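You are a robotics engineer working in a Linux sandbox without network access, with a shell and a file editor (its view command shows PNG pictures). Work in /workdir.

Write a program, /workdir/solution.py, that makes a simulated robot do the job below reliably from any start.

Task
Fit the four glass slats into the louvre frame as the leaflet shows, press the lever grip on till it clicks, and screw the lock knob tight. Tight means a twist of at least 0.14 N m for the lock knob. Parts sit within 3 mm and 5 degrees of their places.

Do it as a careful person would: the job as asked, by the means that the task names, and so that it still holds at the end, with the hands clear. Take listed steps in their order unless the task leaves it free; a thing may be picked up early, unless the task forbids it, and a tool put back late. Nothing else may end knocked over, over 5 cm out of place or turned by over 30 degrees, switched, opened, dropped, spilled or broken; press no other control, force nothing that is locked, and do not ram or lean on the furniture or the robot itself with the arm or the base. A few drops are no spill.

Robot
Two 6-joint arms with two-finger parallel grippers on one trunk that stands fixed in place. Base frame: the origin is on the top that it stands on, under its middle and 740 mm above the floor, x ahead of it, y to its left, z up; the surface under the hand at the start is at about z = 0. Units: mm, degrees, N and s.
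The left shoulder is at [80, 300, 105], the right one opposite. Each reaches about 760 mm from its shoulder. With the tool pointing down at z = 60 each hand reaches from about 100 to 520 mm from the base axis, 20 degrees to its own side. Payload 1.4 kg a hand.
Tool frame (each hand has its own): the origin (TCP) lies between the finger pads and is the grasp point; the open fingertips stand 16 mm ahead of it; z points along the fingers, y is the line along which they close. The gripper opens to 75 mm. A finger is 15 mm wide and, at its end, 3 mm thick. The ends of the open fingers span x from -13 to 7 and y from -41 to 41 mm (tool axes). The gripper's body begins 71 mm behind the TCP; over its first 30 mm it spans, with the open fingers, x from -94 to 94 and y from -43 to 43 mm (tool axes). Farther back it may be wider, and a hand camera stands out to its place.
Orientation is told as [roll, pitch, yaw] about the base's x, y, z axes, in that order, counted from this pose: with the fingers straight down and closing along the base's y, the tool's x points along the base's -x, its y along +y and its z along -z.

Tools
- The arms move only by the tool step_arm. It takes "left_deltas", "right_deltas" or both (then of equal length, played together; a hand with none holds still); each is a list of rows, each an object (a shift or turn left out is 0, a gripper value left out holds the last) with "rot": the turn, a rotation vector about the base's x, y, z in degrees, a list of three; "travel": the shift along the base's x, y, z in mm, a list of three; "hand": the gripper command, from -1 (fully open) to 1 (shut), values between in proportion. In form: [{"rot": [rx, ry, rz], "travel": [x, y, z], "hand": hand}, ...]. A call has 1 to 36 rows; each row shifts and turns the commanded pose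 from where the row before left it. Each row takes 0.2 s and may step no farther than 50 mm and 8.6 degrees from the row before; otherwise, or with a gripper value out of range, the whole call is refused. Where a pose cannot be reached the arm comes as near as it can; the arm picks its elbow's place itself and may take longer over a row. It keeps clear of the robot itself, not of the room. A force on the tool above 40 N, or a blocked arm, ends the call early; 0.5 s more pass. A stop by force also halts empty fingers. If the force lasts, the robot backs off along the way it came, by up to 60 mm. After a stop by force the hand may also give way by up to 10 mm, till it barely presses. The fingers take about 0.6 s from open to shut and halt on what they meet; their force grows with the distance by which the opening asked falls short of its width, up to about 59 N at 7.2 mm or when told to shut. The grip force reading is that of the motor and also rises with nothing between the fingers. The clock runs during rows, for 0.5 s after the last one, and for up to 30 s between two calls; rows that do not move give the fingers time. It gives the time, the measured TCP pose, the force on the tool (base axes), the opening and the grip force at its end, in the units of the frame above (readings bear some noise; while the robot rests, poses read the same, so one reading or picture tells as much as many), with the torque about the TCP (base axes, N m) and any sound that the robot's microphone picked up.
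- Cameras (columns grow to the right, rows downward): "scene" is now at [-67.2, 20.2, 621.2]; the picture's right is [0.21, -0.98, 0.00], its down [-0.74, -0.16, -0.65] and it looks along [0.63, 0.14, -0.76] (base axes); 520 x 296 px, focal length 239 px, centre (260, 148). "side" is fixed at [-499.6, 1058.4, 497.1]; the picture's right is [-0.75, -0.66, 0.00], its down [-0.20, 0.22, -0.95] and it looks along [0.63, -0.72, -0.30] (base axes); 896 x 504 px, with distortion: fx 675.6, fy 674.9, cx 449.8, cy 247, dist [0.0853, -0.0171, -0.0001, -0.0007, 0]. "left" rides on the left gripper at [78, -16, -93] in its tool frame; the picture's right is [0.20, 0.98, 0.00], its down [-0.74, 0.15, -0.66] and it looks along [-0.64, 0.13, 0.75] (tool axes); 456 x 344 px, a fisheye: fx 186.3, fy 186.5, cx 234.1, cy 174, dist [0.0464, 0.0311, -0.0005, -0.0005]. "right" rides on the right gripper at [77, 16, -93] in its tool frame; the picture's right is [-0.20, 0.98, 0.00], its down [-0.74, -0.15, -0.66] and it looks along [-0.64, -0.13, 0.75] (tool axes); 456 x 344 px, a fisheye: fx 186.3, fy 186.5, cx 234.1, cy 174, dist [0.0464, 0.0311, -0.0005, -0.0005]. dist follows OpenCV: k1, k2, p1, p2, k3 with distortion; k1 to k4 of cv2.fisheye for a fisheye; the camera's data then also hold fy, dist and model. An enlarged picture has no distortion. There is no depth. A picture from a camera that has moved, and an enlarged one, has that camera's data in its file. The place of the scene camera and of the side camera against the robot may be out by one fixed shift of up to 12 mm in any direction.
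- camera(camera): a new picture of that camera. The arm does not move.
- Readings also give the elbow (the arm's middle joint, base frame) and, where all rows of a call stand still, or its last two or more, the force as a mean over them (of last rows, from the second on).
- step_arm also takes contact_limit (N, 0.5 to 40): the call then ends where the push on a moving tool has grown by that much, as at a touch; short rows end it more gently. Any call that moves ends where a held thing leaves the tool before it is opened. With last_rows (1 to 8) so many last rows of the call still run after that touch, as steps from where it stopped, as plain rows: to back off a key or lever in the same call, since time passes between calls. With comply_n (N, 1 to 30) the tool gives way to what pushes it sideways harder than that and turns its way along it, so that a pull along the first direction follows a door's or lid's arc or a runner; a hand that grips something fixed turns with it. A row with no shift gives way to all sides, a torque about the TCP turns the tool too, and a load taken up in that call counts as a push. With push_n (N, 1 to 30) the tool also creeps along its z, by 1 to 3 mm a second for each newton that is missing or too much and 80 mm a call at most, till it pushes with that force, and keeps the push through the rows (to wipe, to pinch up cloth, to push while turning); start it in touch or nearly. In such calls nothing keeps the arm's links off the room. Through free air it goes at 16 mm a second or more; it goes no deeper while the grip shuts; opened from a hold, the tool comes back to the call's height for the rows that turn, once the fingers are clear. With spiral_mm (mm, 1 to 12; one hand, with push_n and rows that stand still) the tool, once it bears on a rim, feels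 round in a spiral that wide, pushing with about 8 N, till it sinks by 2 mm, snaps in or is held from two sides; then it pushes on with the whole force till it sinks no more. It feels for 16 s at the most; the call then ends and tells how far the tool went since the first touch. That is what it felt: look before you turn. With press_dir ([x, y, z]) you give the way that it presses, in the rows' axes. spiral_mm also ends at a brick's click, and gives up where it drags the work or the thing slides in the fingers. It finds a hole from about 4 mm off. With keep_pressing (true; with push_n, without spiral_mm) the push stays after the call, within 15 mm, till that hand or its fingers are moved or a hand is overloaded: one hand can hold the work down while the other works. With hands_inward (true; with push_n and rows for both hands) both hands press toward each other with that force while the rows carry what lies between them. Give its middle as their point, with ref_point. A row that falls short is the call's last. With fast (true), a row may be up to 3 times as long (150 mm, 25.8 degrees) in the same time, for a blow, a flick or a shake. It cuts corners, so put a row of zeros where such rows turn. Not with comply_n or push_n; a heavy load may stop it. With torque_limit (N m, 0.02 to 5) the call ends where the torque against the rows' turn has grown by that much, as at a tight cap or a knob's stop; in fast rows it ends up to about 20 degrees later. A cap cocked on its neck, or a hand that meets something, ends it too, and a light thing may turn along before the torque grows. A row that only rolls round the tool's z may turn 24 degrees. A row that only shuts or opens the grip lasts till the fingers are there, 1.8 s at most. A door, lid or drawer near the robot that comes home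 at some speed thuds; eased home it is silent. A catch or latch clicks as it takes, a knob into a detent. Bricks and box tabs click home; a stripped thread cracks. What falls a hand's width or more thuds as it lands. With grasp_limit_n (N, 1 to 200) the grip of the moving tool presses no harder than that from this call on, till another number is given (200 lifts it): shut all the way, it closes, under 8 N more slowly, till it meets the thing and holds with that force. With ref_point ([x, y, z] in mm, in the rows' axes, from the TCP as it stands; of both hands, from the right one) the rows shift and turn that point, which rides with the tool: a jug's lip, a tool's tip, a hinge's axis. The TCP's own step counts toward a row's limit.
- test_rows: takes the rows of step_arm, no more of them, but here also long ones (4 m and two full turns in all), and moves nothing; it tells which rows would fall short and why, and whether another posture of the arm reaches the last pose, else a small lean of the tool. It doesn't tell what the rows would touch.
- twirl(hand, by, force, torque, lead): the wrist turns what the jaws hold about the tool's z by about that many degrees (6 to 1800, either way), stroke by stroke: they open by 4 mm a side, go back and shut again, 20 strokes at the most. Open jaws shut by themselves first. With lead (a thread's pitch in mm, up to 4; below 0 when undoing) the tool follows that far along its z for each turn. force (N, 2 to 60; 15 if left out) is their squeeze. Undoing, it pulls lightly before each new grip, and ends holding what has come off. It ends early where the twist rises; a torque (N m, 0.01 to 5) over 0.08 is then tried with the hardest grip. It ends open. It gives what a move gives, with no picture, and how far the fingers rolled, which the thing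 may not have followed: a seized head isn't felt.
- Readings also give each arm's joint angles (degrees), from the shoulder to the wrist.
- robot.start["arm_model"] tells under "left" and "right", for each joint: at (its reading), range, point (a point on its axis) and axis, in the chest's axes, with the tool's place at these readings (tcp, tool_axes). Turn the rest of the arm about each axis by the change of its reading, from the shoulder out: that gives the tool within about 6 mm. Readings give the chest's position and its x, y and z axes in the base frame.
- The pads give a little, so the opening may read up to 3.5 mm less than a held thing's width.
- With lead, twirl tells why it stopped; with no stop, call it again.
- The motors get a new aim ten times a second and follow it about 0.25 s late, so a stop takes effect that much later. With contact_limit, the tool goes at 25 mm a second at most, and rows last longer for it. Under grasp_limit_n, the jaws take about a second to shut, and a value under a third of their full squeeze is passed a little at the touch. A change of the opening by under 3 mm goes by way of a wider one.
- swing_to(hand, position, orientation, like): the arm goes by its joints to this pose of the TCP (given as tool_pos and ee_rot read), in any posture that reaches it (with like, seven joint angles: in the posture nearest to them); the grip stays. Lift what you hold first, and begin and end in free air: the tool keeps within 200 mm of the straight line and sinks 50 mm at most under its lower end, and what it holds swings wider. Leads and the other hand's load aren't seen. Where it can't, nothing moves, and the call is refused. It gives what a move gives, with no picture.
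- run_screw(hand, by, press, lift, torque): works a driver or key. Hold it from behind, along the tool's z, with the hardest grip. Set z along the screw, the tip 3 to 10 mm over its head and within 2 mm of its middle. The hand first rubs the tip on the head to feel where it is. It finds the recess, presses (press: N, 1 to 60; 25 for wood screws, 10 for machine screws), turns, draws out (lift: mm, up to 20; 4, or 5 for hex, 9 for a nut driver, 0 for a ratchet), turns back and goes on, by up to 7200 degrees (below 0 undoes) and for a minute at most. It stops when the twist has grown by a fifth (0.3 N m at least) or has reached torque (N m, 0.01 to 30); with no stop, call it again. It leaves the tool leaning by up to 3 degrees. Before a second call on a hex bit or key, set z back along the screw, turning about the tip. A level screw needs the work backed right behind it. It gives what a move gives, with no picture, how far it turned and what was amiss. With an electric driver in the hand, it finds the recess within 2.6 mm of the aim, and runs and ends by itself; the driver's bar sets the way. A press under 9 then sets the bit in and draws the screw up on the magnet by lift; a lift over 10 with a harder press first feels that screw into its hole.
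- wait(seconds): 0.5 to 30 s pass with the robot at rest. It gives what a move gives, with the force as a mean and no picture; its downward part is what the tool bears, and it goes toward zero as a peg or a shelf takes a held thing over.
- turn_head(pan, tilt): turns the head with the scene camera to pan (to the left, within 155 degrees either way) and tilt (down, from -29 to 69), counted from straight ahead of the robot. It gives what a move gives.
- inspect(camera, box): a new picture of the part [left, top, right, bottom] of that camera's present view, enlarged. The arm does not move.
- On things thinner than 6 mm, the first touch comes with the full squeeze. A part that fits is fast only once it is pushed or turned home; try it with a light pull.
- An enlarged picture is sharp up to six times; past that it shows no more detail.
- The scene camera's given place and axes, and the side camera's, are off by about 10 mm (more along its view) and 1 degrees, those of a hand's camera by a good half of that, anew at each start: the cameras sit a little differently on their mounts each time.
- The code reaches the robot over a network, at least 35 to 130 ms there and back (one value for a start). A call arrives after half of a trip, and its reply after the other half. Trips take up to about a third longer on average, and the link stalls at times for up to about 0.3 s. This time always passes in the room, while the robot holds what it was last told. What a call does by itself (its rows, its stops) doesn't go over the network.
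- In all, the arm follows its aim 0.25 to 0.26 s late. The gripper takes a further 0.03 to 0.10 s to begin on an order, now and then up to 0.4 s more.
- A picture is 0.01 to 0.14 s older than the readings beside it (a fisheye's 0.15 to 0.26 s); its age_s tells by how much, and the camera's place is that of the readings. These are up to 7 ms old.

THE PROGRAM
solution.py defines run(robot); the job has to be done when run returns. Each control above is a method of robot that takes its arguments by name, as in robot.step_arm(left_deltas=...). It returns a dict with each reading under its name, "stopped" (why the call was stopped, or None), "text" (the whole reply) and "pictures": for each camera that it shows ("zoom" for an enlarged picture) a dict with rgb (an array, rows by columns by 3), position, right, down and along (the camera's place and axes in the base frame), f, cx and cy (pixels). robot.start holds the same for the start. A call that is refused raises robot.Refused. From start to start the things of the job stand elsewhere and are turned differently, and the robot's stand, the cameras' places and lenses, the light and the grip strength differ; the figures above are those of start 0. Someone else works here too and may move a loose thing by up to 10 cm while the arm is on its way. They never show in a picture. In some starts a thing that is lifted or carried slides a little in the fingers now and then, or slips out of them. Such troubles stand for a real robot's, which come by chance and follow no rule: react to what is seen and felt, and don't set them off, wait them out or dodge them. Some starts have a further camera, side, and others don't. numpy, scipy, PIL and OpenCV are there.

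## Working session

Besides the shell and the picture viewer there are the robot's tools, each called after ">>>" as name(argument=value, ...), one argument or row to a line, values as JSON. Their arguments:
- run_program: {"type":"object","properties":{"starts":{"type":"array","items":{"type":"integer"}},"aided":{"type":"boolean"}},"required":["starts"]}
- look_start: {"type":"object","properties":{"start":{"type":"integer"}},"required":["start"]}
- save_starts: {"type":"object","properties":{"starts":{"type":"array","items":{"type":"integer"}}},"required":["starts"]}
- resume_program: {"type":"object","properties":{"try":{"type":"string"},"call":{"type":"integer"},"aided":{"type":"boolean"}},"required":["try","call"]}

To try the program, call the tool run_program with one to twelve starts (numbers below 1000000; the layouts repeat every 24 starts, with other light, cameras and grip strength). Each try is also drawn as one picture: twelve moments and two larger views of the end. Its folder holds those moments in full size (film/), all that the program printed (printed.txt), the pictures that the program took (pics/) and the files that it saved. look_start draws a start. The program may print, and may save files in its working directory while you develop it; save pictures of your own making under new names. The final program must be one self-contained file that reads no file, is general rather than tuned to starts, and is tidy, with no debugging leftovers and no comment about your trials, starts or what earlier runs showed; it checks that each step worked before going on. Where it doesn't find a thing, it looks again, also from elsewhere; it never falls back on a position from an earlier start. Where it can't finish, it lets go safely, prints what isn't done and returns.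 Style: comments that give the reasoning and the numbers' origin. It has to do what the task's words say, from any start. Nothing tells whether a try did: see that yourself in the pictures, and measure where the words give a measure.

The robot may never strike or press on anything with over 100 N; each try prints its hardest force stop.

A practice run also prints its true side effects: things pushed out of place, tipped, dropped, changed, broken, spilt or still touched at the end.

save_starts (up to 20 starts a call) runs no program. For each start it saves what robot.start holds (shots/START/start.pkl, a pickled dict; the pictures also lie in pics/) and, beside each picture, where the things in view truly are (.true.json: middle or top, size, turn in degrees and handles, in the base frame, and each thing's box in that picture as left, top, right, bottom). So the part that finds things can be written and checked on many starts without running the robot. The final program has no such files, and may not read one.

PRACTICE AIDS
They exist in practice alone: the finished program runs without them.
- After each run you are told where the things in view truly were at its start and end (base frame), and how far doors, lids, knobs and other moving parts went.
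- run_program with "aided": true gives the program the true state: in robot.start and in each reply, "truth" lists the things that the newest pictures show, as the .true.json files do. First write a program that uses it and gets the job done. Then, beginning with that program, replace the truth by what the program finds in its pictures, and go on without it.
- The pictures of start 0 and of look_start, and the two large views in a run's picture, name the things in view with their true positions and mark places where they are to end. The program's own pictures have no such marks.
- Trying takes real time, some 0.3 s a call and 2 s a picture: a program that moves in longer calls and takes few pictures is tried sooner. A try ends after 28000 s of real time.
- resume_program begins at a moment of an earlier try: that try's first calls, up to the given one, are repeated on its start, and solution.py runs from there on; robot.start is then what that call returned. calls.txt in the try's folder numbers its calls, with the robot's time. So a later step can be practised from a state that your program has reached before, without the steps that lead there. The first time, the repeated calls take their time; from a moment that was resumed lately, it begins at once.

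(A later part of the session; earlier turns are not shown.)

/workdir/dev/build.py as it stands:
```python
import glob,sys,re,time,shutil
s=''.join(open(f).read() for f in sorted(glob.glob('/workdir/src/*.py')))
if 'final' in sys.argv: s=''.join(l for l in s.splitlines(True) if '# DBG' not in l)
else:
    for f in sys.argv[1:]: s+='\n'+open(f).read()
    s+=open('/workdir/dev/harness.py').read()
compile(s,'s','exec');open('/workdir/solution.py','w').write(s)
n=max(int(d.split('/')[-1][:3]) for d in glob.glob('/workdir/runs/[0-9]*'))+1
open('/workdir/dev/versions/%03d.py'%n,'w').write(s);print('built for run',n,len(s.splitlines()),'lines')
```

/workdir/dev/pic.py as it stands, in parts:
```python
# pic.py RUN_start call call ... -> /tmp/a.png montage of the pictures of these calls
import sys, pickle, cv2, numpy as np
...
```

```bash
cd /workdir; cat src/84_fastening.py; cat dev/harness.py
```

```text
# ---------------------------------------------------------------- fastening grip and knob

THREAD, PITCH = 6.0, 1.0  # the knob slides down to 6 mm over its seat; from there an M6 thread takes it
# The twist is read with up to 0.23 N m of the wrist's friction in it, so 0.4 makes sure of the 0.14 asked for.
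TIGHT = 0.4
SNUG = 0.19  # while the knob runs freely, the twist reads 0.12 N m at most
LIGHT_GRIP = 24  # N; the pads then slip at about 0.35 N m, before the thread comes to harm


def put_on(bench, part, depth):
    """Fetch the part and slide it down its post till it is that far over its seat. Gives the arm, still holding it."""
    arm = fetch(bench, part)
    arm.heard = ""
    for _ in range(5):
        seat = line_up(bench, arm, part)
        for height in np.linspace(part.post_length - 4, depth - 1, int(part.post_length / 6)):
            if arm.creep(raised(seat, height) @ inv(arm.held), dwell=3)[2] > 4.5:
                break
        ease_down(arm, 3)
        see_held_part(bench, arm, part)
        mouth = apply(arm.tool @ arm.held, -Z * part.half) - apply(seat, -Z * part.half)
        log("mouth", mouth)  # DBG
        if mouth[2] < (depth + part.post_length) / 2 + 0.5 and norm(mouth[:2]) < 3:
            bench.fitted[part] = moved(part.body, seat)
            arm.hold()
            return arm
        arm.creep(raised(seat, part.post_length + 8) @ inv(arm.held), pace=4, dwell=0)
    raise Trouble(f"the {part.name} does not slide onto its post")


def see_on_post(bench, arm, part, height):
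    """The part's offset from its seat; it is expected about that far over it."""
    bench.look(arm)
    bench.fitted.pop(part, None)
    T = see_near(bench, arm, part, raised(part.seat, height), [spread((0.7, 0.7, 2), 0.7), spread((2, 2, 6), 3)])
    if T is None or norm(T[:2, 3] - part.seat[:2, 3]) > 3:
        raise Trouble(f"the {part.name} is not seen on its post")
    bench.fitted[part] = moved(part.body, T)
    return T[:3, 3] - part.seat[:3, 3]


def grasp_on_post(bench, part, height):
    """Take a fresh hold of a part that is on its post; gives the arm."""
    for arm, lean in itertools.product(bench.arms, WORKING_LEANS[part]):
        grasp = plan_post(bench, arm, part, lean)
        if grasp is not None:
            bench.ready(arm)
            arm.open(opening_for(part))
            arm.travel(raised(part.seat @ grasp, part.post_length + 14), bench.obstacles())
            arm.settle(arm.goal, within=2)
            arm.settle(shift(see_on_post(bench, arm, part, height)) @ part.seat @ grasp, within=1)
            arm.shut()
            return arm
    raise Trouble(f"no hand gets at the {part.name} on its post")


def fit_grip(bench):
    arm = grasp_on_post(bench, GRIP, 3) if GRIP in bench.fitted else put_on(bench, GRIP, 5)
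    for force in (4, 8, 12, 18, 25):
        arm.bear(force=-Z * force)
        clicked = "snap" in arm.heard or "click" in arm.heard
        if clicked and force > 4:
            break
    release(arm, opening_for(GRIP), 30)
    if norm(see_on_post(bench, arm, GRIP, 0)) > (3 if clicked else 1.8):
        raise Trouble("the lever grip is not down on its pin")


def stroke_range(bench, arm):
    """The headings between which the hand can go round the knob: half a turn if there is room."""
    middle = arm.facing(STUD_FOOT) * arm.chain.axes[0, 2] + rotvec(arm.base[:3, :3])[2]
    yaws = middle + np.arange(-90, 91, 5)
    poses = np.array([round_knob(np.zeros(3), yaw) for yaw in yaws])
    free = (arm.spare(poses) > 0) & (clearance(arm.hull(opening_for(KNOB)), poses, bench.obstacles(KNOB)) > 2)
    runs = [run[free[run]] for run in np.split(np.arange(len(yaws)), np.flatnonzero(~free))]
    longest = max(runs, key=len)
    if len(longest) < 7:
        raise Trouble("the hand has no room to turn the lock knob")
    return yaws[longest[-1]], yaws[longest[0]]


def round_knob(offset, yaw):
    """The tool's pose when it holds the knob at that offset from its seat."""
    return shift(offset) @ KNOB.seat @ tool_pose(Z * GRASP_HEIGHT, 0, yaw) @ inv(PINCH)


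def swing(arm, offset, start, end, dwell=0):
    yaws = np.r_[np.linspace(start, end, int(abs(end - start) / 5.7) + 2)[1:], [end] * dwell]
    arm.play(arm.joints_for([round_knob(offset, yaw) for yaw in yaws]), tremble=True)


def stroke(arm, offset, first, last):
    """Turn the knob clockwise with a light grip. Gives the heading reached, and whether the knob resists."""
    arm.shut(LIGHT_GRIP)
    # Near its seat the twist is read every 17 degrees: turned much past the stop, the fingers slip off.
    yaws = np.linspace(first, last, int((first - last) / (17 if offset[2] < 2.6 else 91)) + 2)
    for start, end in zip(yaws, yaws[1:]):
        width = arm.width
        swing(arm, offset, start, end)
        log("stroke", end, offset, arm.force, arm.moment, arm.width, arm.q[5] - arm.wanted[5])  # DBG
        if arm.moment[2] > SNUG or arm.width > width + 0.8:  # slipping pads ride up on its corners
            return end, True
    return last, False


def tighten(arm):
    """Twist ever harder with the full grip; tells whether the knob came to hold the twist."""
    arm.shut()
    held = 0
    for torque in np.linspace(0.5, 1.2, 15):  # about half of it arrives: pads and gears give
        arm.bear(torque=-Z * torque)
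        held += arm.moment[2] > TIGHT
        if held == 2 or arm.moment[2] > 1.4 * TIGHT:
            return True
    return False


def fit_knob(bench):
    arm = grasp_on_post(bench, KNOB, THREAD / 2) if KNOB in bench.fitted else put_on(bench, KNOB, THREAD)
    first, last = stroke_range(bench, arm)
    middle, offset = (first + last) / 2, Z * THREAD / 2
    yaw = middle + rotvec(arm.goal[:3, :3] @ round_knob(offset, middle)[:3, :3].T)[2]
    log("strokes", first, last, yaw)  # DBG
    release(arm, opening_for(KNOB), 0)
    snug = False
    for count in range(int(2 * THREAD / PITCH * 360 / (first - last))):
        if count % 3 == 0 or snug:
            offset = see_on_post(bench, arm, KNOB, offset[2])
        swing(arm, offset, yaw, middle if snug else first, dwell=2)
        if snug:
            arm.settle(round_knob(offset, middle))
            if tighten(arm):
                break
            yaw, snug = middle + rotvec(arm.tool[:3, :3] @ round_knob(offset, middle)[:3, :3].T)[2], False
            arm.bear()
        else:
            offset = offset - Z * min(PITCH * (first - last) / 360, offset[2])
            yaw, snug = stroke(arm, offset, first, last)
        arm.open(opening_for(KNOB))
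    else:
        raise Trouble("the lock knob does not come tight")
    release(arm, opening_for(KNOB), 26)
    if norm(see_on_post(bench, arm, KNOB, offset[2])) > 2.8:
        raise Trouble("the lock knob is tight but not down on its seat")




# ======== development harness
import pickle, os, traceback, time as _time
np.set_printoptions(precision=2, suppress=True, linewidth=250)
_S = {'n': 0, 't': 0, 'fit': 0, 'lines': [], 'rec': [], 'truth': {}, 'dir': '.', 'echo': False}
def log(*a):
    s = '%d %.0fs f%d ' % (_S['n'], _S['t'], _S['fit']) + ' '.join('%.2f' % x if isinstance(x, (float, np.floating)) else str(np.array(x)) if isinstance(x, list) else str(x) for x in a)
    _S['lines'].append(s)
    if _S['echo']: print(s)
def true_of(name, near=None):
    t = _S['truth']
    if near is not None:
        L = [np.array(x['centre']) - np.array(t['louvre frame']['centre']) * [1, 1, 0] for x in _S.get('all', []) if x['name'] == name and 'louvre frame' in t]
        return 'ERR %s' % (near - min(L, key=lambda p: norm(p - near))).round(1) if L else ''
    if name not in t or 'louvre frame' not in t: return ''
    return 'TRUE %s tilt %s yaw %s' % (np.array(t[name]['centre']) - np.array(t['louvre frame']['centre']) * [1, 1, 0], t[name].get('tilt'), t[name].get('yaw'))
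_fit = Fit.__init__
def _overlay(self, *a, **k):
    _fit(self, *a, **k); _S['fit'] += 1
    if not _S.get('draw'): return
    lo, hi = _S['draw']
    if not lo <= _S['fit'] <= hi: return
    for n, view in enumerate(self.views):
        sc = 1.5
        im = cv2.resize(np.ascontiguousarray(view.rgb[..., ::-1]).astype(np.uint8), None, fx=sc, fy=sc, interpolation=cv2.INTER_CUBIC)
        o = Outline(view, self.body, self.T, self.others, 5)
        if len(o.points):
            off, lk = o.nearest_edges(2)
            for p, ok in zip(o.pixels, (abs(off) < 1.2) & (lk > .15)):
                cv2.circle(im, tuple(np.round(((p + .5) * sc - .5) * 16).astype(int)), 14, (255, 255, 0) if ok else (255, 0, 255), -1, cv2.LINE_AA, 4)
        cv2.putText(im, 'call %d sup %.2f' % (_S['n'], self.support), (120, 14), 0, .5, (0, 255, 255), 1)
        cv2.imwrite('%s/f%03d%s.png' % (_S['dir'], _S['fit'], 'bcd'[n - 1] if n else ''), im)
Fit.__init__ = _overlay
class _Rec:
    def __init__(s, r):
        s._r = r; s.start = r.start; s.Refused = r.Refused; s._keep('start', {}, r.start)
    def _keep(s, name, k, r):
        d = dict(r)
        d['pictures'] = {c: {**p, 'rgb': cv2.imencode('.png', np.asarray(p['rgb'], np.uint8))[1]} for c, p in (r.get('pictures') or {}).items()}
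        _S['rec'].append((name, k, d))
    def __getattr__(s, name):
        def call(**k):
            r = getattr(s._r, name)(**k); _S['n'] += 1; _S['t'] = r.get('time', _S['t'])
            if not _S['echo']: s._keep(name, k, r)
            _S['all'] = r.get('truth') or []
            for t in r.get('truth') or []: _S['truth'][t['name']] = t
            odd = [l for l in r['text'].split('\n') if not l.startswith(('time', 'left_', 'right_', 'chest', 'head pan', 'left joints', 'right joints'))]
            if odd and name not in ('camera', 'inspect'): log('TEXT', name, ' | '.join(odd))
            return r
        return call
_run = run
def run(robot):
    try:
        _run(_Rec(robot))
    except Exception:
        log(traceback.format_exc()); print('EXC at call', _S['n'], traceback.format_exc()[-250:])
    finally:
        if not _S['echo']:
            open('log.txt', 'w').write('\n'.join(_S['lines']) + '\n'); pickle.dump(_S['rec'], open('rec.pkl', 'wb'))
```

```bash
cd /workdir; sed -i '/^from scipy.optimize import least_squares$/d' src/10_geometry.py; python3 dev/build.py final; python3 -m pyflakes solution.py 2>&1 | head; grep -n "log(" solution.py | grep -v np.log | head; awk 'length>120' solution.py | wc -l; cat dev/sum
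```

```text
built for run 30 1766 lines
python3.13: No module named pyflakes
0
#!/bin/bash
for d in /workdir/runs/$1_*; do echo "== ${d##*_}: $(grep -v '^Trouble\|^While' $d/printed.txt | tail -1 | cut -c1-100)"; grep -h 'TROUBLE\|heard: [^s]\|Error' $d/log.txt | cut -c1-${3:-130} | head -${2:-8}; done
```

>>> run_program(
  starts=[192,193,194,195,196,197,198,199,201,202,203,204],
)

```text
start 192: the program ran to its end; ended at 1010 s after 406 calls; force stops 0; side effects: none; picture: runs/030_start192/film.png
truly, at the start (base frame, mm): glass slat middle [365.0, -60.0, 62.0], turned -90.0 degrees; glass slat middle [365.0, -103.0, 62.0], turned -90.0 degrees; glass slat middle [365.0, -146.0, 62.0], turned -90.0 degrees; glass slat middle [365.0, -189.0, 62.0], turned -90.0 degrees; lever grip middle [250.0, 520.0, 10.0], turned 179.0 degrees; lock knob middle [318.0, 512.0, 13.0], turned -46.0 degrees; louvre frame middle [365.0, 190.0, 68.0], turned -90.0 degrees; louvre work board middle [385.0, 140.0, 17.0], turned -90.0 degrees; louvre leaflet middle [679.0, 128.0, 133.0], turned -92.0 degrees
truly, at the end (base frame, mm): glass slat middle [366.0, 324.0, 72.0], turned -90.0 degrees; glass slat middle [364.0, 235.0, 72.0], turned -90.0 degrees; glass slat middle [366.0, 145.0, 72.0], turned -90.0 degrees; glass slat middle [366.0, 57.0, 72.0], turned -90.0 degrees; lever grip middle [264.0, 190.0, 120.0], turned 54.0 degrees; lock knob middle [252.0, 101.0, 94.0], turned -178.0 degrees; louvre frame middle [365.0, 190.0, 68.0], turned -90.0 degrees
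Trouble: the fingers do not hold the lock knob as planned
The louvre is assembled.

start 193: the program ran to its end; ended at 910 s after 361 calls; force stops 0; side effects: none; picture: runs/030_start193/film.png
truly, at the start (base frame, mm): glass slat middle [365.0, -60.0, 62.0], turned -90.0 degrees; glass slat middle [365.0, -103.0, 62.0], turned -90.0 degrees; glass slat middle [365.0, -146.0, 62.0], turned -90.0 degrees; glass slat middle [365.0, -189.0, 62.0], turned -90.0 degrees; lever grip middle [381.0, 444.0, 32.0], turned -115.0 degrees; lock knob middle [437.0, 516.0, 13.0], turned -179.0 degrees; louvre frame middle [365.0, 190.0, 68.0], turned -90.0 degrees; tambi press work board middle [425.0, 520.0, -235.0], turned 0.0 degrees; louvre work board middle [385.0, 140.0, 17.0], turned -90.0 degrees
truly, at the end (base frame, mm): glass slat middle [366.0, 324.0, 72.0], turned -90.0 degrees; glass slat middle [364.0, 235.0, 72.0], turned -90.0 degrees; glass slat middle [365.0, 146.0, 72.0], turned -90.0 degrees; glass slat middle [366.0, 57.0, 72.0], turned -90.0 degrees; lever grip middle [264.0, 190.0, 120.0], turned -134.0 degrees; lock knob middle [252.0, 101.0, 94.0], turned 38.0 degrees; louvre frame middle [365.0, 190.0, 68.0], turned -90.0 degrees
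The louvre is assembled.

start 194: the program ran to its end; ended at 860 s after 338 calls; force stops 0; side effects: none; picture: runs/030_start194/film.png
truly, at the start (base frame, mm): glass slat middle [365.0, -60.0, 62.0], turned -90.0 degrees; glass slat middle [365.0, -103.0, 62.0], turned -90.0 degrees; glass slat middle [365.0, -146.0, 62.0], turned -90.0 degrees; glass slat middle [365.0, -189.0, 62.0], turned -90.0 degrees; lever grip middle [311.0, 522.0, 20.0], turned 42.0 degrees; lock knob middle [286.0, 472.0, 21.0], turned 57.0 degrees; louvre frame middle [365.0, 190.0, 68.0], turned -90.0 degrees; tambi press work board middle [425.0, 520.0, -235.0], turned 0.0 degrees; louvre work board middle [385.0, 140.0, 17.0], turned -90.0 degrees
truly, at the end (base frame, mm): glass slat middle [365.0, 324.0, 72.0], turned -90.0 degrees; glass slat middle [364.0, 235.0, 72.0], turned -90.0 degrees; glass slat middle [364.0, 146.0, 72.0], turned -90.0 degrees; glass slat middle [366.0, 57.0, 72.0], turned -90.0 degrees; lever grip middle [264.0, 190.0, 120.0], turned -38.0 degrees; lock knob middle [252.0, 101.0, 94.0], turned -43.0 degrees; louvre frame middle [365.0, 190.0, 68.0], turned -90.0 degrees
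The louvre is assembled.

start 195: the program ran to its end; ended at 844 s after 343 calls; force stops 0; side effects: none; picture: runs/030_start195/film.png
truly, at the start (base frame, mm): glass slat middle [365.0, -60.0, 62.0], turned -90.0 degrees; glass slat middle [365.0, -103.0, 62.0], turned -90.0 degrees; glass slat middle [365.0, -146.0, 62.0], turned -90.0 degrees; glass slat middle [365.0, -189.0, 62.0], turned -90.0 degrees; lever grip middle [252.0, 455.0, 32.0], turned -158.0 degrees; lock knob middle [346.0, 519.0, 9.0], turned -40.0 degrees; louvre frame middle [365.0, 190.0, 68.0], turned -90.0 degrees; louvre work board middle [385.0, 140.0, 17.0], turned -90.0 degrees
truly, at the end (base frame, mm): glass slat middle [364.0, 324.0, 72.0], turned -90.0 degrees; glass slat middle [364.0, 235.0, 72.0], turned -90.0 degrees; glass slat middle [363.0, 146.0, 72.0], turned -90.0 degrees; glass slat middle [363.0, 57.0, 72.0], turned -90.0 degrees; lever grip middle [264.0, 190.0, 120.0], turned 133.0 degrees; lock knob middle [252.0, 101.0, 94.0], turned 169.0 degrees; louvre frame middle [365.0, 190.0, 68.0], turned -90.0 degrees
The louvre is assembled.

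start 196: the program ran to its end; ended at 826 s after 337 calls; force stops 0; side effects: none; picture: runs/030_start196/film.png
truly, at the start (base frame, mm): glass slat middle [315.0, 40.0, 62.0], turned -90.0 degrees; glass slat middle [315.0, -3.0, 62.0], turned -90.0 degrees; glass slat middle [315.0, -46.0, 62.0], turned -90.0 degrees; glass slat middle [315.0, -89.0, 62.0], turned -90.0 degrees; lever grip middle [195.0, 564.0, 32.0], turned 35.0 degrees; lock knob middle [338.0, 521.0, 21.0], turned -21.0 degrees; louvre frame middle [315.0, 290.0, 68.0], turned -90.0 degrees; louvre work board middle [335.0, 240.0, 17.0], turned -90.0 degrees; louvre leaflet middle [625.0, 259.0, 133.0], turned -89.0 degrees; stove work board middle [375.0, -140.0, -239.0], turned 0.0 degrees
truly, at the end (base frame, mm): glass slat middle [316.0, 423.0, 72.0], turned -90.0 degrees; glass slat middle [314.0, 335.0, 72.0], turned -90.0 degrees; glass slat middle [314.0, 246.0, 72.0], turned -90.0 degrees; glass slat middle [316.0, 157.0, 72.0], turned -90.0 degrees; lever grip middle [214.0, 290.0, 120.0], turned -14.0 degrees; lock knob middle [202.0, 201.0, 94.0], turned -141.0 degrees; louvre frame middle [315.0, 290.0, 68.0], turned -90.0 degrees; louvre work board middle [335.0, 240.0, 17.0], turned -90.0 degrees
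The louvre is assembled.

start 197: the program ran to its end; ended at 846 s after 334 calls; force stops 0; side effects: none; picture: runs/030_start197/film.png
truly, at the start (base frame, mm): glass slat middle [365.0, -160.0, 62.0], turned -90.0 degrees; glass slat middle [365.0, -203.0, 62.0], turned -90.0 degrees; glass slat middle [365.0, -246.0, 62.0], turned -90.0 degrees; glass slat middle [365.0, -289.0, 62.0], turned -90.0 degrees; lever grip middle [338.0, 415.0, 20.0], turned 159.0 degrees; lock knob middle [277.0, 427.0, 9.0], turned 122.0 degrees; louvre work board middle [385.0, 40.0, 17.0], turned -90.0 degrees; louvre frame middle [365.0, 90.0, 68.0], turned -90.0 degrees; louvre leaflet middle [675.0, 64.0, 133.0], turned -91.0 degrees
truly, at the end (base frame, mm): glass slat middle [364.0, 224.0, 72.0], turned -90.0 degrees; glass slat middle [367.0, 134.0, 72.0], turned -90.0 degrees; glass slat middle [364.0, 46.0, 72.0], turned -90.0 degrees; glass slat middle [365.0, -43.0, 72.0], turned -90.0 degrees; lever grip middle [264.0, 91.0, 120.0], turned 89.0 degrees; lock knob middle [252.0, 2.0, 94.0], turned -109.0 degrees
The louvre is assembled.

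start 198: the program ran to its end; ended at 931 s after 368 calls; force stops 0; side effects: none; picture: runs/030_start198/film.png
truly, at the start (base frame, mm): glass slat middle [315.0, -110.0, 62.0], turned -90.0 degrees; glass slat middle [315.0, -153.0, 62.0], turned -90.0 degrees; glass slat middle [315.0, -196.0, 62.0], turned -90.0 degrees; glass slat middle [315.0, -239.0, 62.0], turned -90.0 degrees; lever grip middle [225.0, 477.0, 20.0], turned -4.0 degrees; lock knob middle [363.0, 493.0, 9.0], turned -56.0 degrees; louvre frame middle [315.0, 140.0, 68.0], turned -90.0 degrees; louvre leaflet middle [635.0, 117.0, 133.0], turned -90.0 degrees; louvre work board middle [335.0, 90.0, 17.0], turned -90.0 degrees
truly, at the end (base frame, mm): glass slat middle [315.0, 274.0, 72.0], turned -90.0 degrees; glass slat middle [314.0, 185.0, 72.0], turned -90.0 degrees; glass slat middle [315.0, 96.0, 72.0], turned -90.0 degrees; glass slat middle [316.0, 7.0, 72.0], turned -90.0 degrees; lever grip middle [214.0, 140.0, 120.0], turned -104.0 degrees; lock knob middle [202.0, 51.0, 94.0], turned -171.0 degrees; louvre frame middle [315.0, 140.0, 68.0], turned -90.0 degrees
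The louvre is assembled.

start 199: the program ran to its end; ended at 937 s after 374 calls; force stops 0; side effects: none; picture: runs/030_start199/film.png
truly, at the start (base frame, mm): glass slat middle [315.0, -60.0, 62.0], turned -90.0 degrees; glass slat middle [315.0, -103.0, 62.0], turned -90.0 degrees; glass slat middle [315.0, -146.0, 62.0], turned -90.0 degrees; glass slat middle [315.0, -189.0, 62.0], turned -90.0 degrees; lever grip middle [398.0, 520.0, 10.0], turned -178.0 degrees; lock knob middle [424.0, 443.0, 21.0], turned -136.0 degrees; louvre frame middle [315.0, 190.0, 68.0], turned -90.0 degrees; louvre work board middle [335.0, 140.0, 17.0], turned -90.0 degrees; louvre leaflet middle [632.0, 114.0, 133.0], turned -90.0 degrees
truly, at the end (base frame, mm): glass slat middle [316.0, 323.0, 72.0], turned -90.0 degrees; glass slat middle [314.0, 235.0, 72.0], turned -90.0 degrees; glass slat middle [315.0, 146.0, 72.0], turned -90.0 degrees; glass slat middle [315.0, 57.0, 72.0], turned -90.0 degrees; lever grip middle [214.0, 190.0, 120.0], turned 71.0 degrees; lock knob middle [202.0, 101.0, 94.0], turned 84.0 degrees; louvre frame middle [315.0, 190.0, 68.0], turned -90.0 degrees
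Trouble: the fingers do not hold the lock knob as planned
The louvre is assembled.

start 201: the program ran to its end; ended at 793 s after 311 calls; force stops 0; side effects: none; picture: runs/030_start201/film.png
truly, at the start (base frame, mm): glass slat middle [315.0, -10.0, 62.0], turned -90.0 degrees; glass slat middle [315.0, -53.0, 62.0], turned -90.0 degrees; glass slat middle [315.0, -96.0, 62.0], turned -90.0 degrees; glass slat middle [315.0, -139.0, 62.0], turned -90.0 degrees; lever grip middle [401.0, 575.0, 20.0], turned -35.0 degrees; lock knob middle [245.0, 525.0, 21.0], turned -103.0 degrees; louvre frame middle [315.0, 240.0, 68.0], turned -90.0 degrees; louvre work board middle [335.0, 190.0, 17.0], turned -90.0 degrees; louvre leaflet middle [626.0, 157.0, 133.0], turned -90.0 degrees
truly, at the end (base frame, mm): glass slat middle [316.0, 374.0, 72.0], turned -90.0 degrees; glass slat middle [314.0, 284.0, 72.0], turned -90.0 degrees; glass slat middle [316.0, 195.0, 72.0], turned -90.0 degrees; glass slat middle [314.0, 106.0, 72.0], turned -90.0 degrees; lever grip middle [214.0, 240.0, 120.0], turned -73.0 degrees; lock knob middle [202.0, 151.0, 94.0], turned 148.0 degrees; louvre frame middle [315.0, 240.0, 68.0], turned -90.0 degrees; louvre work board middle [335.0, 190.0, 17.0], turned -90.0 degrees
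The louvre is assembled.

start 202: the program ran to its end; ended at 769 s after 317 calls; force stops 0; side effects: none; picture: runs/030_start202/film.png
truly, at the start (base frame, mm): glass slat middle [365.0, 40.0, 62.0], turned -90.0 degrees; glass slat middle [365.0, -3.0, 62.0], turned -90.0 degrees; glass slat middle [365.0, -46.0, 62.0], turned -90.0 degrees; glass slat middle [365.0, -89.0, 62.0], turned -90.0 degrees; lever grip middle [276.0, 622.0, 20.0], turned -42.0 degrees; lock knob middle [363.0, 635.0, 9.0], turned 121.0 degrees; louvre frame middle [365.0, 290.0, 68.0], turned -90.0 degrees; louvre work board middle [385.0, 240.0, 17.0], turned -90.0 degrees; louvre leaflet middle [677.0, 210.0, 133.0], turned -92.0 degrees
truly, at the end (base frame, mm): glass slat middle [365.0, 423.0, 72.0], turned -90.0 degrees; glass slat middle [364.0, 335.0, 72.0], turned -90.0 degrees; glass slat middle [364.0, 245.0, 72.0], turned -90.0 degrees; glass slat middle [365.0, 157.0, 72.0], turned -90.0 degrees; lever grip middle [264.0, 290.0, 120.0], turned -92.0 degrees; lock knob middle [252.0, 201.0, 94.0], turned 121.0 degrees; louvre frame middle [365.0, 290.0, 68.0], turned -90.0 degrees; louvre work board middle [385.0, 240.0, 17.0], turned -90.0 degrees
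The louvre is assembled.

start 203: the program ran to its end; ended at 839 s after 330 calls; force stops 0; side effects: none; picture: runs/030_start203/film.png
truly, at the start (base frame, mm): glass slat middle [315.0, -160.0, 62.0], turned -90.0 degrees; glass slat middle [315.0, -203.0, 62.0], turned -90.0 degrees; glass slat middle [314.0, -246.0, 62.0], turned -90.0 degrees; glass slat middle [315.0, -291.0, 62.0], turned -90.0 degrees; lever grip middle [405.0, 418.0, 20.0], turned -179.0 degrees; lock knob middle [195.0, 355.0, 21.0], turned -49.0 degrees; louvre frame middle [315.0, 90.0, 68.0], turned -90.0 degrees; louvre work board middle [335.0, 40.0, 17.0], turned -90.0 degrees; louvre leaflet middle [615.0, 40.0, 133.0], turned -90.0 degrees; stove work board middle [375.0, -340.0, -239.0], turned 0.0 degrees
truly, at the end (base frame, mm): glass slat middle [314.0, 223.0, 72.0], turned -90.0 degrees; glass slat middle [317.0, 135.0, 72.0], turned -90.0 degrees; glass slat middle [315.0, 45.0, 72.0], turned -90.0 degrees; glass slat middle [316.0, -43.0, 72.0], turned -90.0 degrees; lever grip middle [214.0, 90.0, 120.0], turned 101.0 degrees; lock knob middle [202.0, 1.0, 94.0], turned 171.0 degrees
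The louvre is assembled.

start 204: the program ran to its end; ended at 852 s after 347 calls; force stops 0; side effects: none; picture: runs/030_start204/film.png
truly, at the start (base frame, mm): glass slat middle [365.0, -60.0, 62.0], turned -90.0 degrees; glass slat middle [365.0, -103.0, 62.0], turned -90.0 degrees; glass slat middle [365.0, -146.0, 62.0], turned -90.0 degrees; glass slat middle [365.0, -189.0, 62.0], turned -90.0 degrees; lever grip middle [228.0, 434.0, 32.0], turned -9.0 degrees; lock knob middle [352.0, 539.0, 9.0], turned -52.0 degrees; louvre frame middle [365.0, 190.0, 68.0], turned -90.0 degrees; louvre work board middle [385.0, 140.0, 17.0], turned -90.0 degrees
truly, at the end (base frame, mm): glass slat middle [365.0, 324.0, 72.0], turned -90.0 degrees; glass slat middle [364.0, 235.0, 72.0], turned -90.0 degrees; glass slat middle [366.0, 146.0, 72.0], turned -90.0 degrees; glass slat middle [364.0, 57.0, 72.0], turned -90.0 degrees; lever grip middle [264.0, 191.0, 120.0], turned -29.0 degrees; lock knob middle [252.0, 102.0, 94.0], turned -153.0 degrees; louvre frame middle [365.0, 190.0, 68.0], turned -90.0 degrees
The louvre is assembled.
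```

View /workdir/runs/030_start192/film.png

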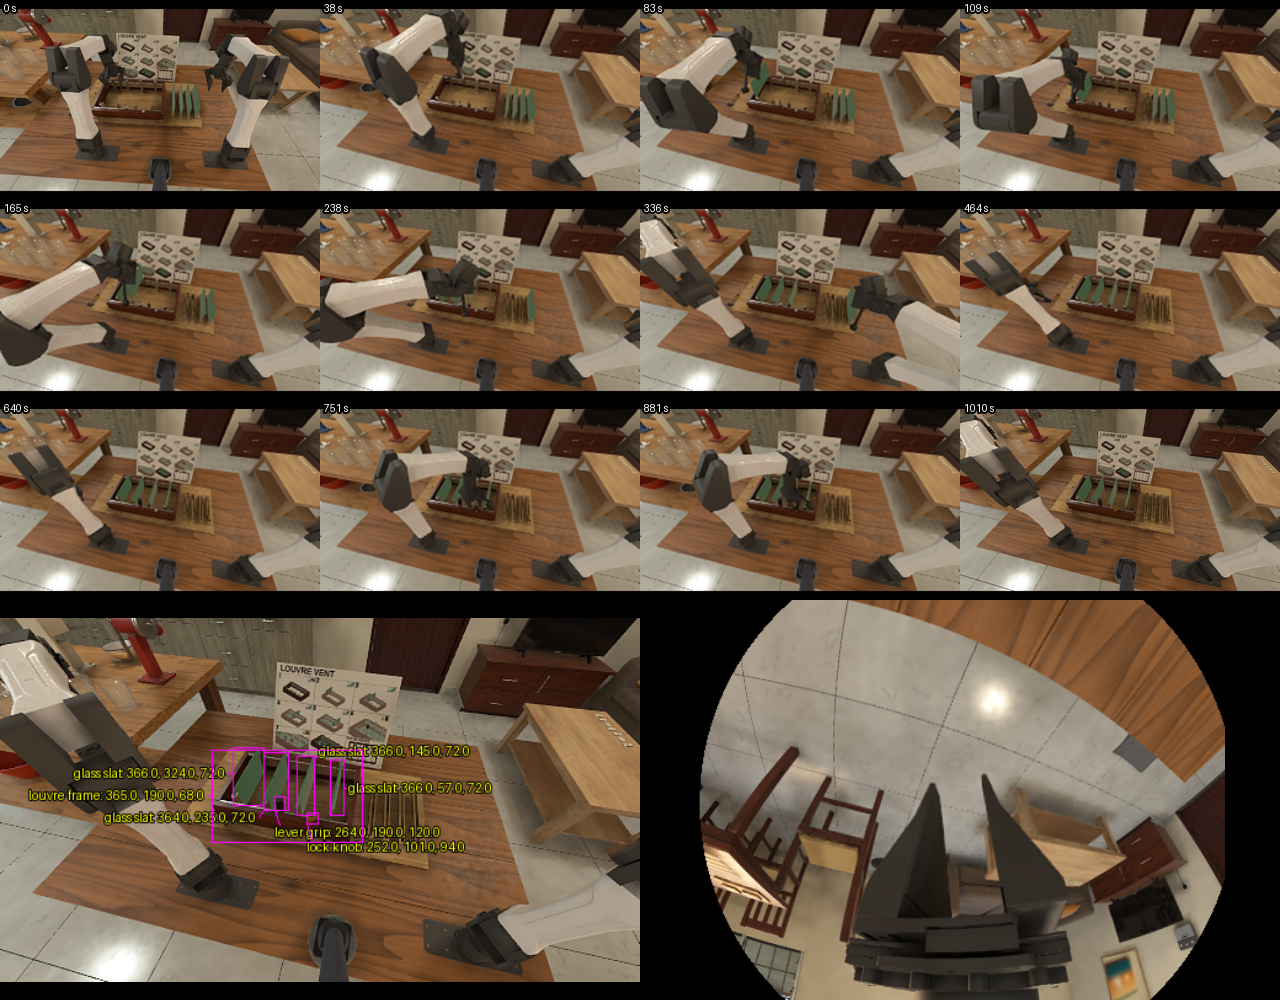

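```bash
cd /workdir; cp solution.py dev/final_030.py; ls runs/030_start192 runs/030_start192/pics | head -20; cat runs/030_start192/printed.txt | cut -c1-400; wc -l runs/030_start192/calls.txt; sed -n 150,290p runs/030_start192/calls.txt | cut -c1-140
```

```text
runs/030_start192:
calls.txt
film
film.png
pics
printed.txt
solution.py

runs/030_start192/pics:
000_left.json
000_left.png
000_right.json
000_right.png
000_scene.json
000_scene.png
000_side.json
000_side.png
008_scene.json
008_scene.png
010_zoom.json
Trouble: the fingers do not hold the lock knob as planned
The louvre is assembled.
406 runs/030_start192/calls.txt
150 391.5 s camera
151 394.8 s step_arm
152 394.9 s camera
153 398.2 s step_arm
154 401.4 s step_arm
155 404.6 s step_arm
156 407.9 s step_arm
157 410.9 s step_arm
158 413.4 s step_arm
159 415.9 s step_arm
160 418.3 s step_arm
161 419.5 s step_arm
162 422.5 s step_arm
163 422.6 s camera
164 430.7 s step_arm
165 436.6 s step_arm
166 437.8 s step_arm
167 440.4 s step_arm
168 440.5 s camera
169 441.1 s inspect
170 441.8 s inspect
171 443.9 s step_arm
172 449.1 s step_arm
173 452.1 s step_arm
174 452.3 s camera
175 452.9 s inspect
176 454.9 s step_arm
177 459.5 s step_arm
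178 460.7 s step_arm
179 463.8 s step_arm
180 463.9 s camera
181 464.1 s inspect
182 473.0 s step_arm
183 479.9 s step_arm
184 482.9 s step_arm
185 483.0 s camera
186 483.4 s inspect
187 486.7 s step_arm
188 489.8 s step_arm
189 492.8 s step_arm
190 495.8 s step_arm
191 495.9 s camera
192 496.4 s inspect
193 499.5 s step_arm
194 502.5 s step_arm
195 502.6 s camera
196 502.9 s inspect
197 505.4 s step_arm
198 507.7 s step_arm
199 509.9 s step_arm
200 512.2 s step_arm
201 514.6 s step_arm
202 517.0 s step_arm
203 517.2 s camera
204 517.5 s inspect
205 520.0 s step_arm
206 522.5 s step_arm
207 524.9 s step_arm
208 526.2 s step_arm
209 528.6 s step_arm
210 528.8 s camera
211 529.1 s inspect
212 532.8 s step_arm
213 540.9 s step_arm
214 545.3 s step_arm
215 548.4 s step_arm
216 548.5 s camera
217 549.0 s inspect
218 552.0 s step_arm
219 556.6 s step_arm
220 557.8 s step_arm
221 560.7 s step_arm
222 560.8 s camera
223 561.0 s inspect
224 567.4 s step_arm
225 572.1 s step_arm
226 575.1 s step_arm
227 578.2 s step_arm
228 578.3 s camera
229 578.5 s inspect
230 582.2 s step_arm
231 584.6 s step_arm
232 585.8 s step_arm
233 588.1 s step_arm
234 588.2 s camera
235 588.7 s inspect
236 590.8 s step_arm
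237 595.6 s step_arm
238 598.6 s step_arm
239 598.8 s camera
240 599.2 s inspect
241 602.1 s step_arm
242 606.7 s step_arm
243 609.7 s step_arm
244 611.0 s step_arm
245 614.0 s step_arm
246 614.8 s step_arm
247 615.6 s swing_to
248 616.9 s step_arm
249 619.9 s step_arm
250 620.0 s camera
251 620.5 s inspect
252 622.7 s step_arm
253 624.7 s step_arm
254 627.8 s step_arm
255 627.9 s camera
256 628.3 s inspect
257 631.3 s step_arm
258 635.9 s step_arm
259 637.2 s step_arm
260 640.2 s step_arm
261 640.3 s camera
262 640.6 s inspect
263 649.7 s step_arm
264 656.3 s step_arm
265 659.5 s step_arm
266 659.6 s camera
267 660.0 s inspect
268 663.4 s step_arm
269 666.5 s step_arm
270 669.5 s step_arm
271 672.5 s step_arm
272 672.6 s camera
273 673.0 s inspect
274 675.6 s step_arm
275 677.7 s step_arm
276 680.1 s step_arm
277 680.2 s camera
278 680.5 s inspect
279 683.1 s step_arm
280 684.3 s step_arm
281 685.6 s step_arm
282 685.7 s camera
283 686.0 s inspect
284 691.3 s step_arm
285 693.3 s step_arm
286 698.1 s step_arm
287 702.3 s step_arm
288 703.5 s step_arm
289 711.4 s step_arm
290 713.2 s step_arm
```

```bash
cd /workdir; cat dev/pic.py; grep -n swing_to runs/030_start*/calls.txt; python3 - <<'E'
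import cv2,numpy as np,glob
def row(d,calls):
    ims=[]
    for c in calls:
        f=glob.glob(f'runs/{d}/pics/{c:03d}_*.png')
        im=cv2.imread(f[0]); im=cv2.resize(im,(int(im.shape[1]*260/im.shape[0]),260)); cv2.putText(im,str(c),(5,20),0,.6,(0,255,255),2); ims.append(im)
    return np.hstack(ims)
a=row('030_start192',[235,240,251,256,262])
cv2.imwrite('/tmp/a.png',a)
E
sed -n 205,260p runs/030_start199/calls.txt | awk '{printf "%s:%s:%s ", $1,$2,$4}'
```

```text
# pic.py RUN_start call call ... -> /tmp/a.png montage of the pictures of these calls
import sys, pickle, cv2, numpy as np
rec = pickle.load(open('/workdir/runs/%s/rec.pkl' % sys.argv[1], 'rb'))
ims = []
for c in sys.argv[2:]:
    for k, p in rec[int(c)][2]['pictures'].items():
        if k in ('scene', 'side') and rec[int(c)][0] != 'camera': continue
        im = cv2.imdecode(p['rgb'], 1)[..., ::-1].copy()
        im = cv2.resize(im, None, fx=400 / im.shape[0], fy=400 / im.shape[0], interpolation=cv2.INTER_AREA)
        cv2.putText(im, c + k, (4, 14), 0, .5, (0, 255, 255), 1); ims.append(im)
rows, cur = [], []
for im in ims:
    if sum(i.shape[1] for i in cur) + im.shape[1] > 1500: rows.append(cur); cur = []
    cur.append(im)
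rows.append(cur)
W = max(sum(i.shape[1] for i in r) for r in rows)
cv2.imwrite('/tmp/a.png', np.vstack([np.pad(np.hstack(r), ((0, 0), (0, W - sum(i.shape[1] for i in r)), (0, 0))) for r in rows]))
runs/030_start192/calls.txt:247:247 615.6 s swing_to
205:517.1:step_arm 206:519.5:step_arm 207:520.7:step_arm 208:523.2:step_arm 209:523.3:camera 210:523.6:inspect 211:524.9:step_arm 212:533.2:step_arm 213:537.9:step_arm 214:540.9:step_arm 215:541.0:camera 216:541.4:inspect 217:544.2:step_arm 218:549.0:step_arm 219:552.0:step_arm 220:555.0:step_arm 221:556.2:step_arm 222:559.2:step_arm 223:561.6:step_arm 224:562.8:step_arm 225:565.9:step_arm 226:565.9:camera 227:566.4:inspect 228:568.4:step_arm 229:570.8:step_arm 230:573.8:step_arm 231:573.9:camera 232:574.4:inspect 233:577.3:step_arm 234:581.9:step_arm 235:583.1:step_arm 236:586.2:step_arm 237:586.3:camera 238:586.5:inspect 239:594.8:step_arm 240:597.8:step_arm 241:601.0:step_arm 242:601.1:camera 243:601.5:inspect 244:604.6:step_arm 245:607.6:step_arm 246:610.6:step_arm 247:613.7:step_arm 248:613.8:camera 249:614.1:inspect 250:617.3:step_arm 251:617.4:camera 252:617.7:inspect 253:620.3:step_arm 254:622.3:step_arm 255:624.7:step_arm 256:624.8:camera 257:625.2:inspect 258:627.8:step_arm 259:629.0:step_arm 260:630.2:step_arm Traceback (most recent call last):
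  File "<stdin>", line 8, in <module>
  File "<stdin>", line 6, in row
IndexError: list index out of range
```

View /tmp/a.png

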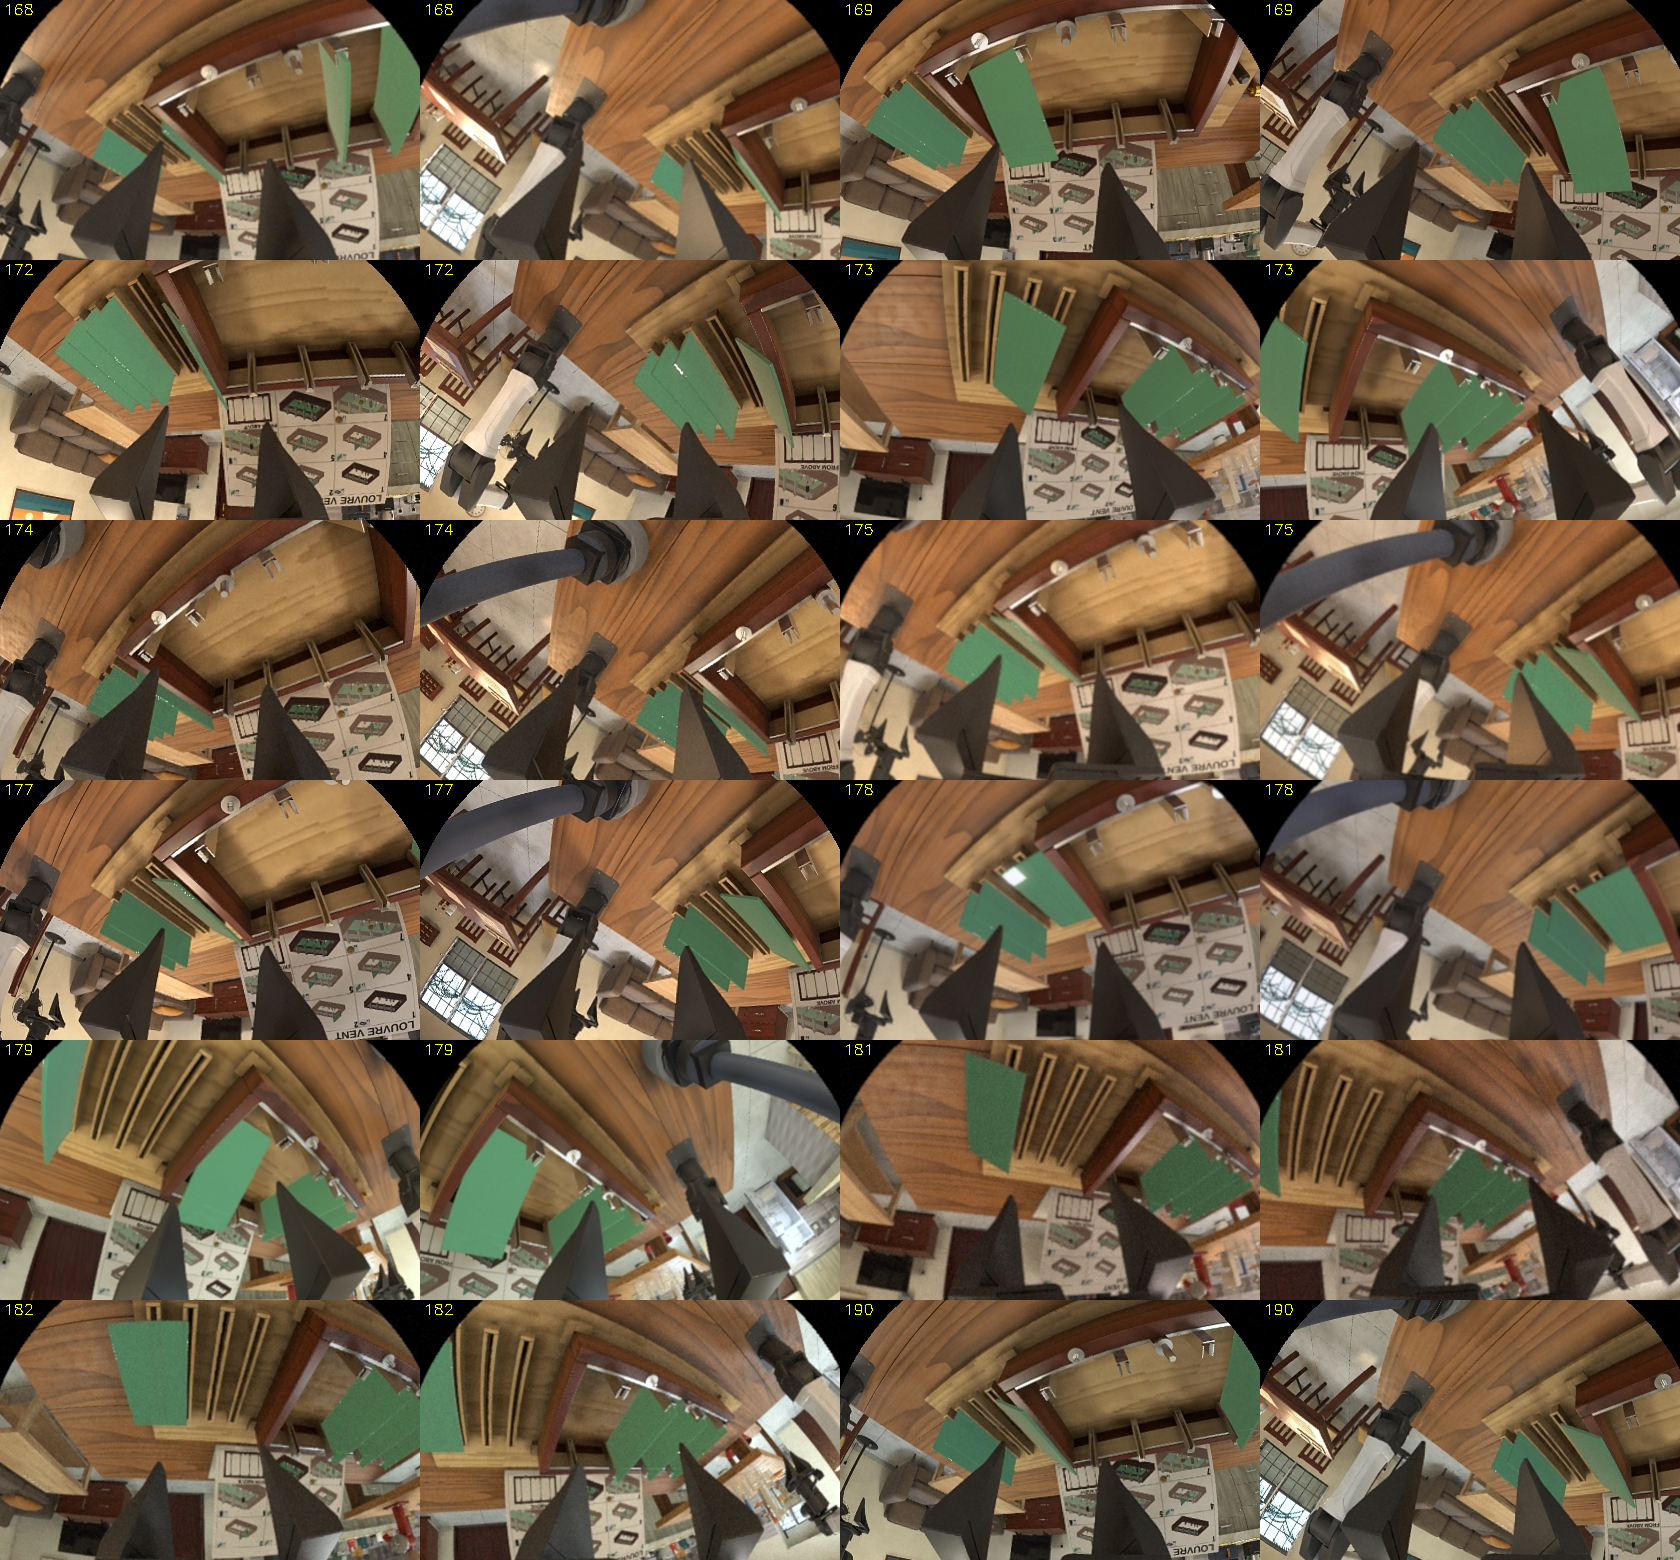

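```bash
cd /workdir; ls runs/030_start192/pics | grep png | tr '\n' ' '; echo; ls runs/030_start199/pics | grep png | tr '\n' ' '
```

```text
000_left.png 000_right.png 000_scene.png 000_side.png 008_scene.png 010_zoom.png 013_zoom.png 017_left.png 020_left.png 022_left.png 028_left.png 035_left.png 039_left.png 042_left.png 044_left.png 047_left.png 049_left.png 063_left.png 069_left.png 076_left.png 080_left.png 085_left.png 099_left.png 104_left.png 105_left.png 106_left.png 112_left.png 115_left.png 121_left.png 134_left.png 139_zoom.png 141_zoom.png 145_right.png 147_right.png 149_right.png 154_right.png 159_right.png 164_right.png 170_right.png 175_right.png 179_right.png 182_right.png 185_right.png 188_right.png 200_right.png 206_left.png 207_zoom.png 208_zoom.png 212_left.png 213_zoom.png 219_left.png 220_zoom.png 224_left.png 225_zoom.png 231_left.png 232_zoom.png 235_left.png 236_zoom.png 244_left.png 245_zoom.png 251_left.png 252_zoom.png 258_left.png 259_zoom.png 264_left.png 265_zoom.png 271_left.png 272_zoom.png 277_left.png 278_zoom.png 282_left.png 283_zoom.png 294_left.png 295_zoom.png 299_left.png 300_zoom.png 306_left.png 307_zoom.png 311_left.png 312_zoom.png 317_left.png 318_zoom.png 323_left.png 324_zoom.png 328_left.png 329_zoom.png 346_left.png 347_zoom.png 365_left.png 366_zoom.png 392_left.png 393_zoom.png 438_left.png 439_zoom.png 456_left.png 457_zoom.png 
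000_left.png 000_right.png 000_scene.png 000_side.png 008_scene.png 010_zoom.png 012_zoom.png 017_left.png 020_left.png 022_left.png 028_left.png 035_left.png 042_left.png 045_left.png 047_left.png 051_left.png 065_left.png 071_left.png 078_left.png 082_left.png 084_left.png 098_left.png 103_left.png 109_left.png 112_left.png 115_left.png 117_left.png 130_left.png 135_zoom.png 137_zoom.png 141_right.png 143_right.png 145_right.png 150_right.png 156_right.png 159_right.png 165_right.png 177_right.png 183_left.png 184_zoom.png 185_zoom.png 190_left.png 191_zoom.png 196_left.png 197_zoom.png 201_left.png 202_zoom.png 207_left.png 208_zoom.png 212_left.png 213_zoom.png 221_left.png 222_zoom.png 228_left.png 229_zoom.png 234_left.png 235_zoom.png 243_left.png 244_zoom.png 250_left.png 251_zoom.png 257_left.png 258_zoom.png 269_left.png 270_zoom.png 274_left.png 275_zoom.png 280_left.png 281_zoom.png 286_left.png 287_zoom.png 292_left.png 293_zoom.png 295_left.png 296_zoom.png 300_left.png 301_zoom.png 306_left.png 307_zoom.png 324_left.png 325_zoom.png 343_left.png 344_zoom.png 361_left.png 362_zoom.png 406_left.png 407_zoom.png 423_left.png 424_zoom.png 
```

```bash
cd /workdir; cat > dev/upic.py <<'E'
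# upic.py RUN_start:n,n,n ... -> /tmp/a.png (picture numbers as in pics/)
import cv2,numpy as np,glob,sys
rows=[]
for a in sys.argv[1:]:
    d,cs=a.split(':'); ims=[]
    for c in cs.split(','):
        im=cv2.imread(glob.glob(f'/workdir/runs/{d}/pics/{int(c):03d}_*.png')[0]); im=cv2.resize(im,(int(im.shape[1]*220/im.shape[0]),220),interpolation=cv2.INTER_AREA); cv2.putText(im,c,(5,20),0,.6,(0,255,255),2); ims.append(im)
    rows.append(np.hstack(ims))
W=max(r.shape[1] for r in rows)
cv2.imwrite('/tmp/a.png',np.vstack([np.pad(r,((0,0),(0,W-r.shape[1]),(0,0))) for r in rows]))
E
python3 dev/upic.py 030_start192:252,278,283,295,300,307 030_start199:258,270,275,281
```

```text
(no output)
```

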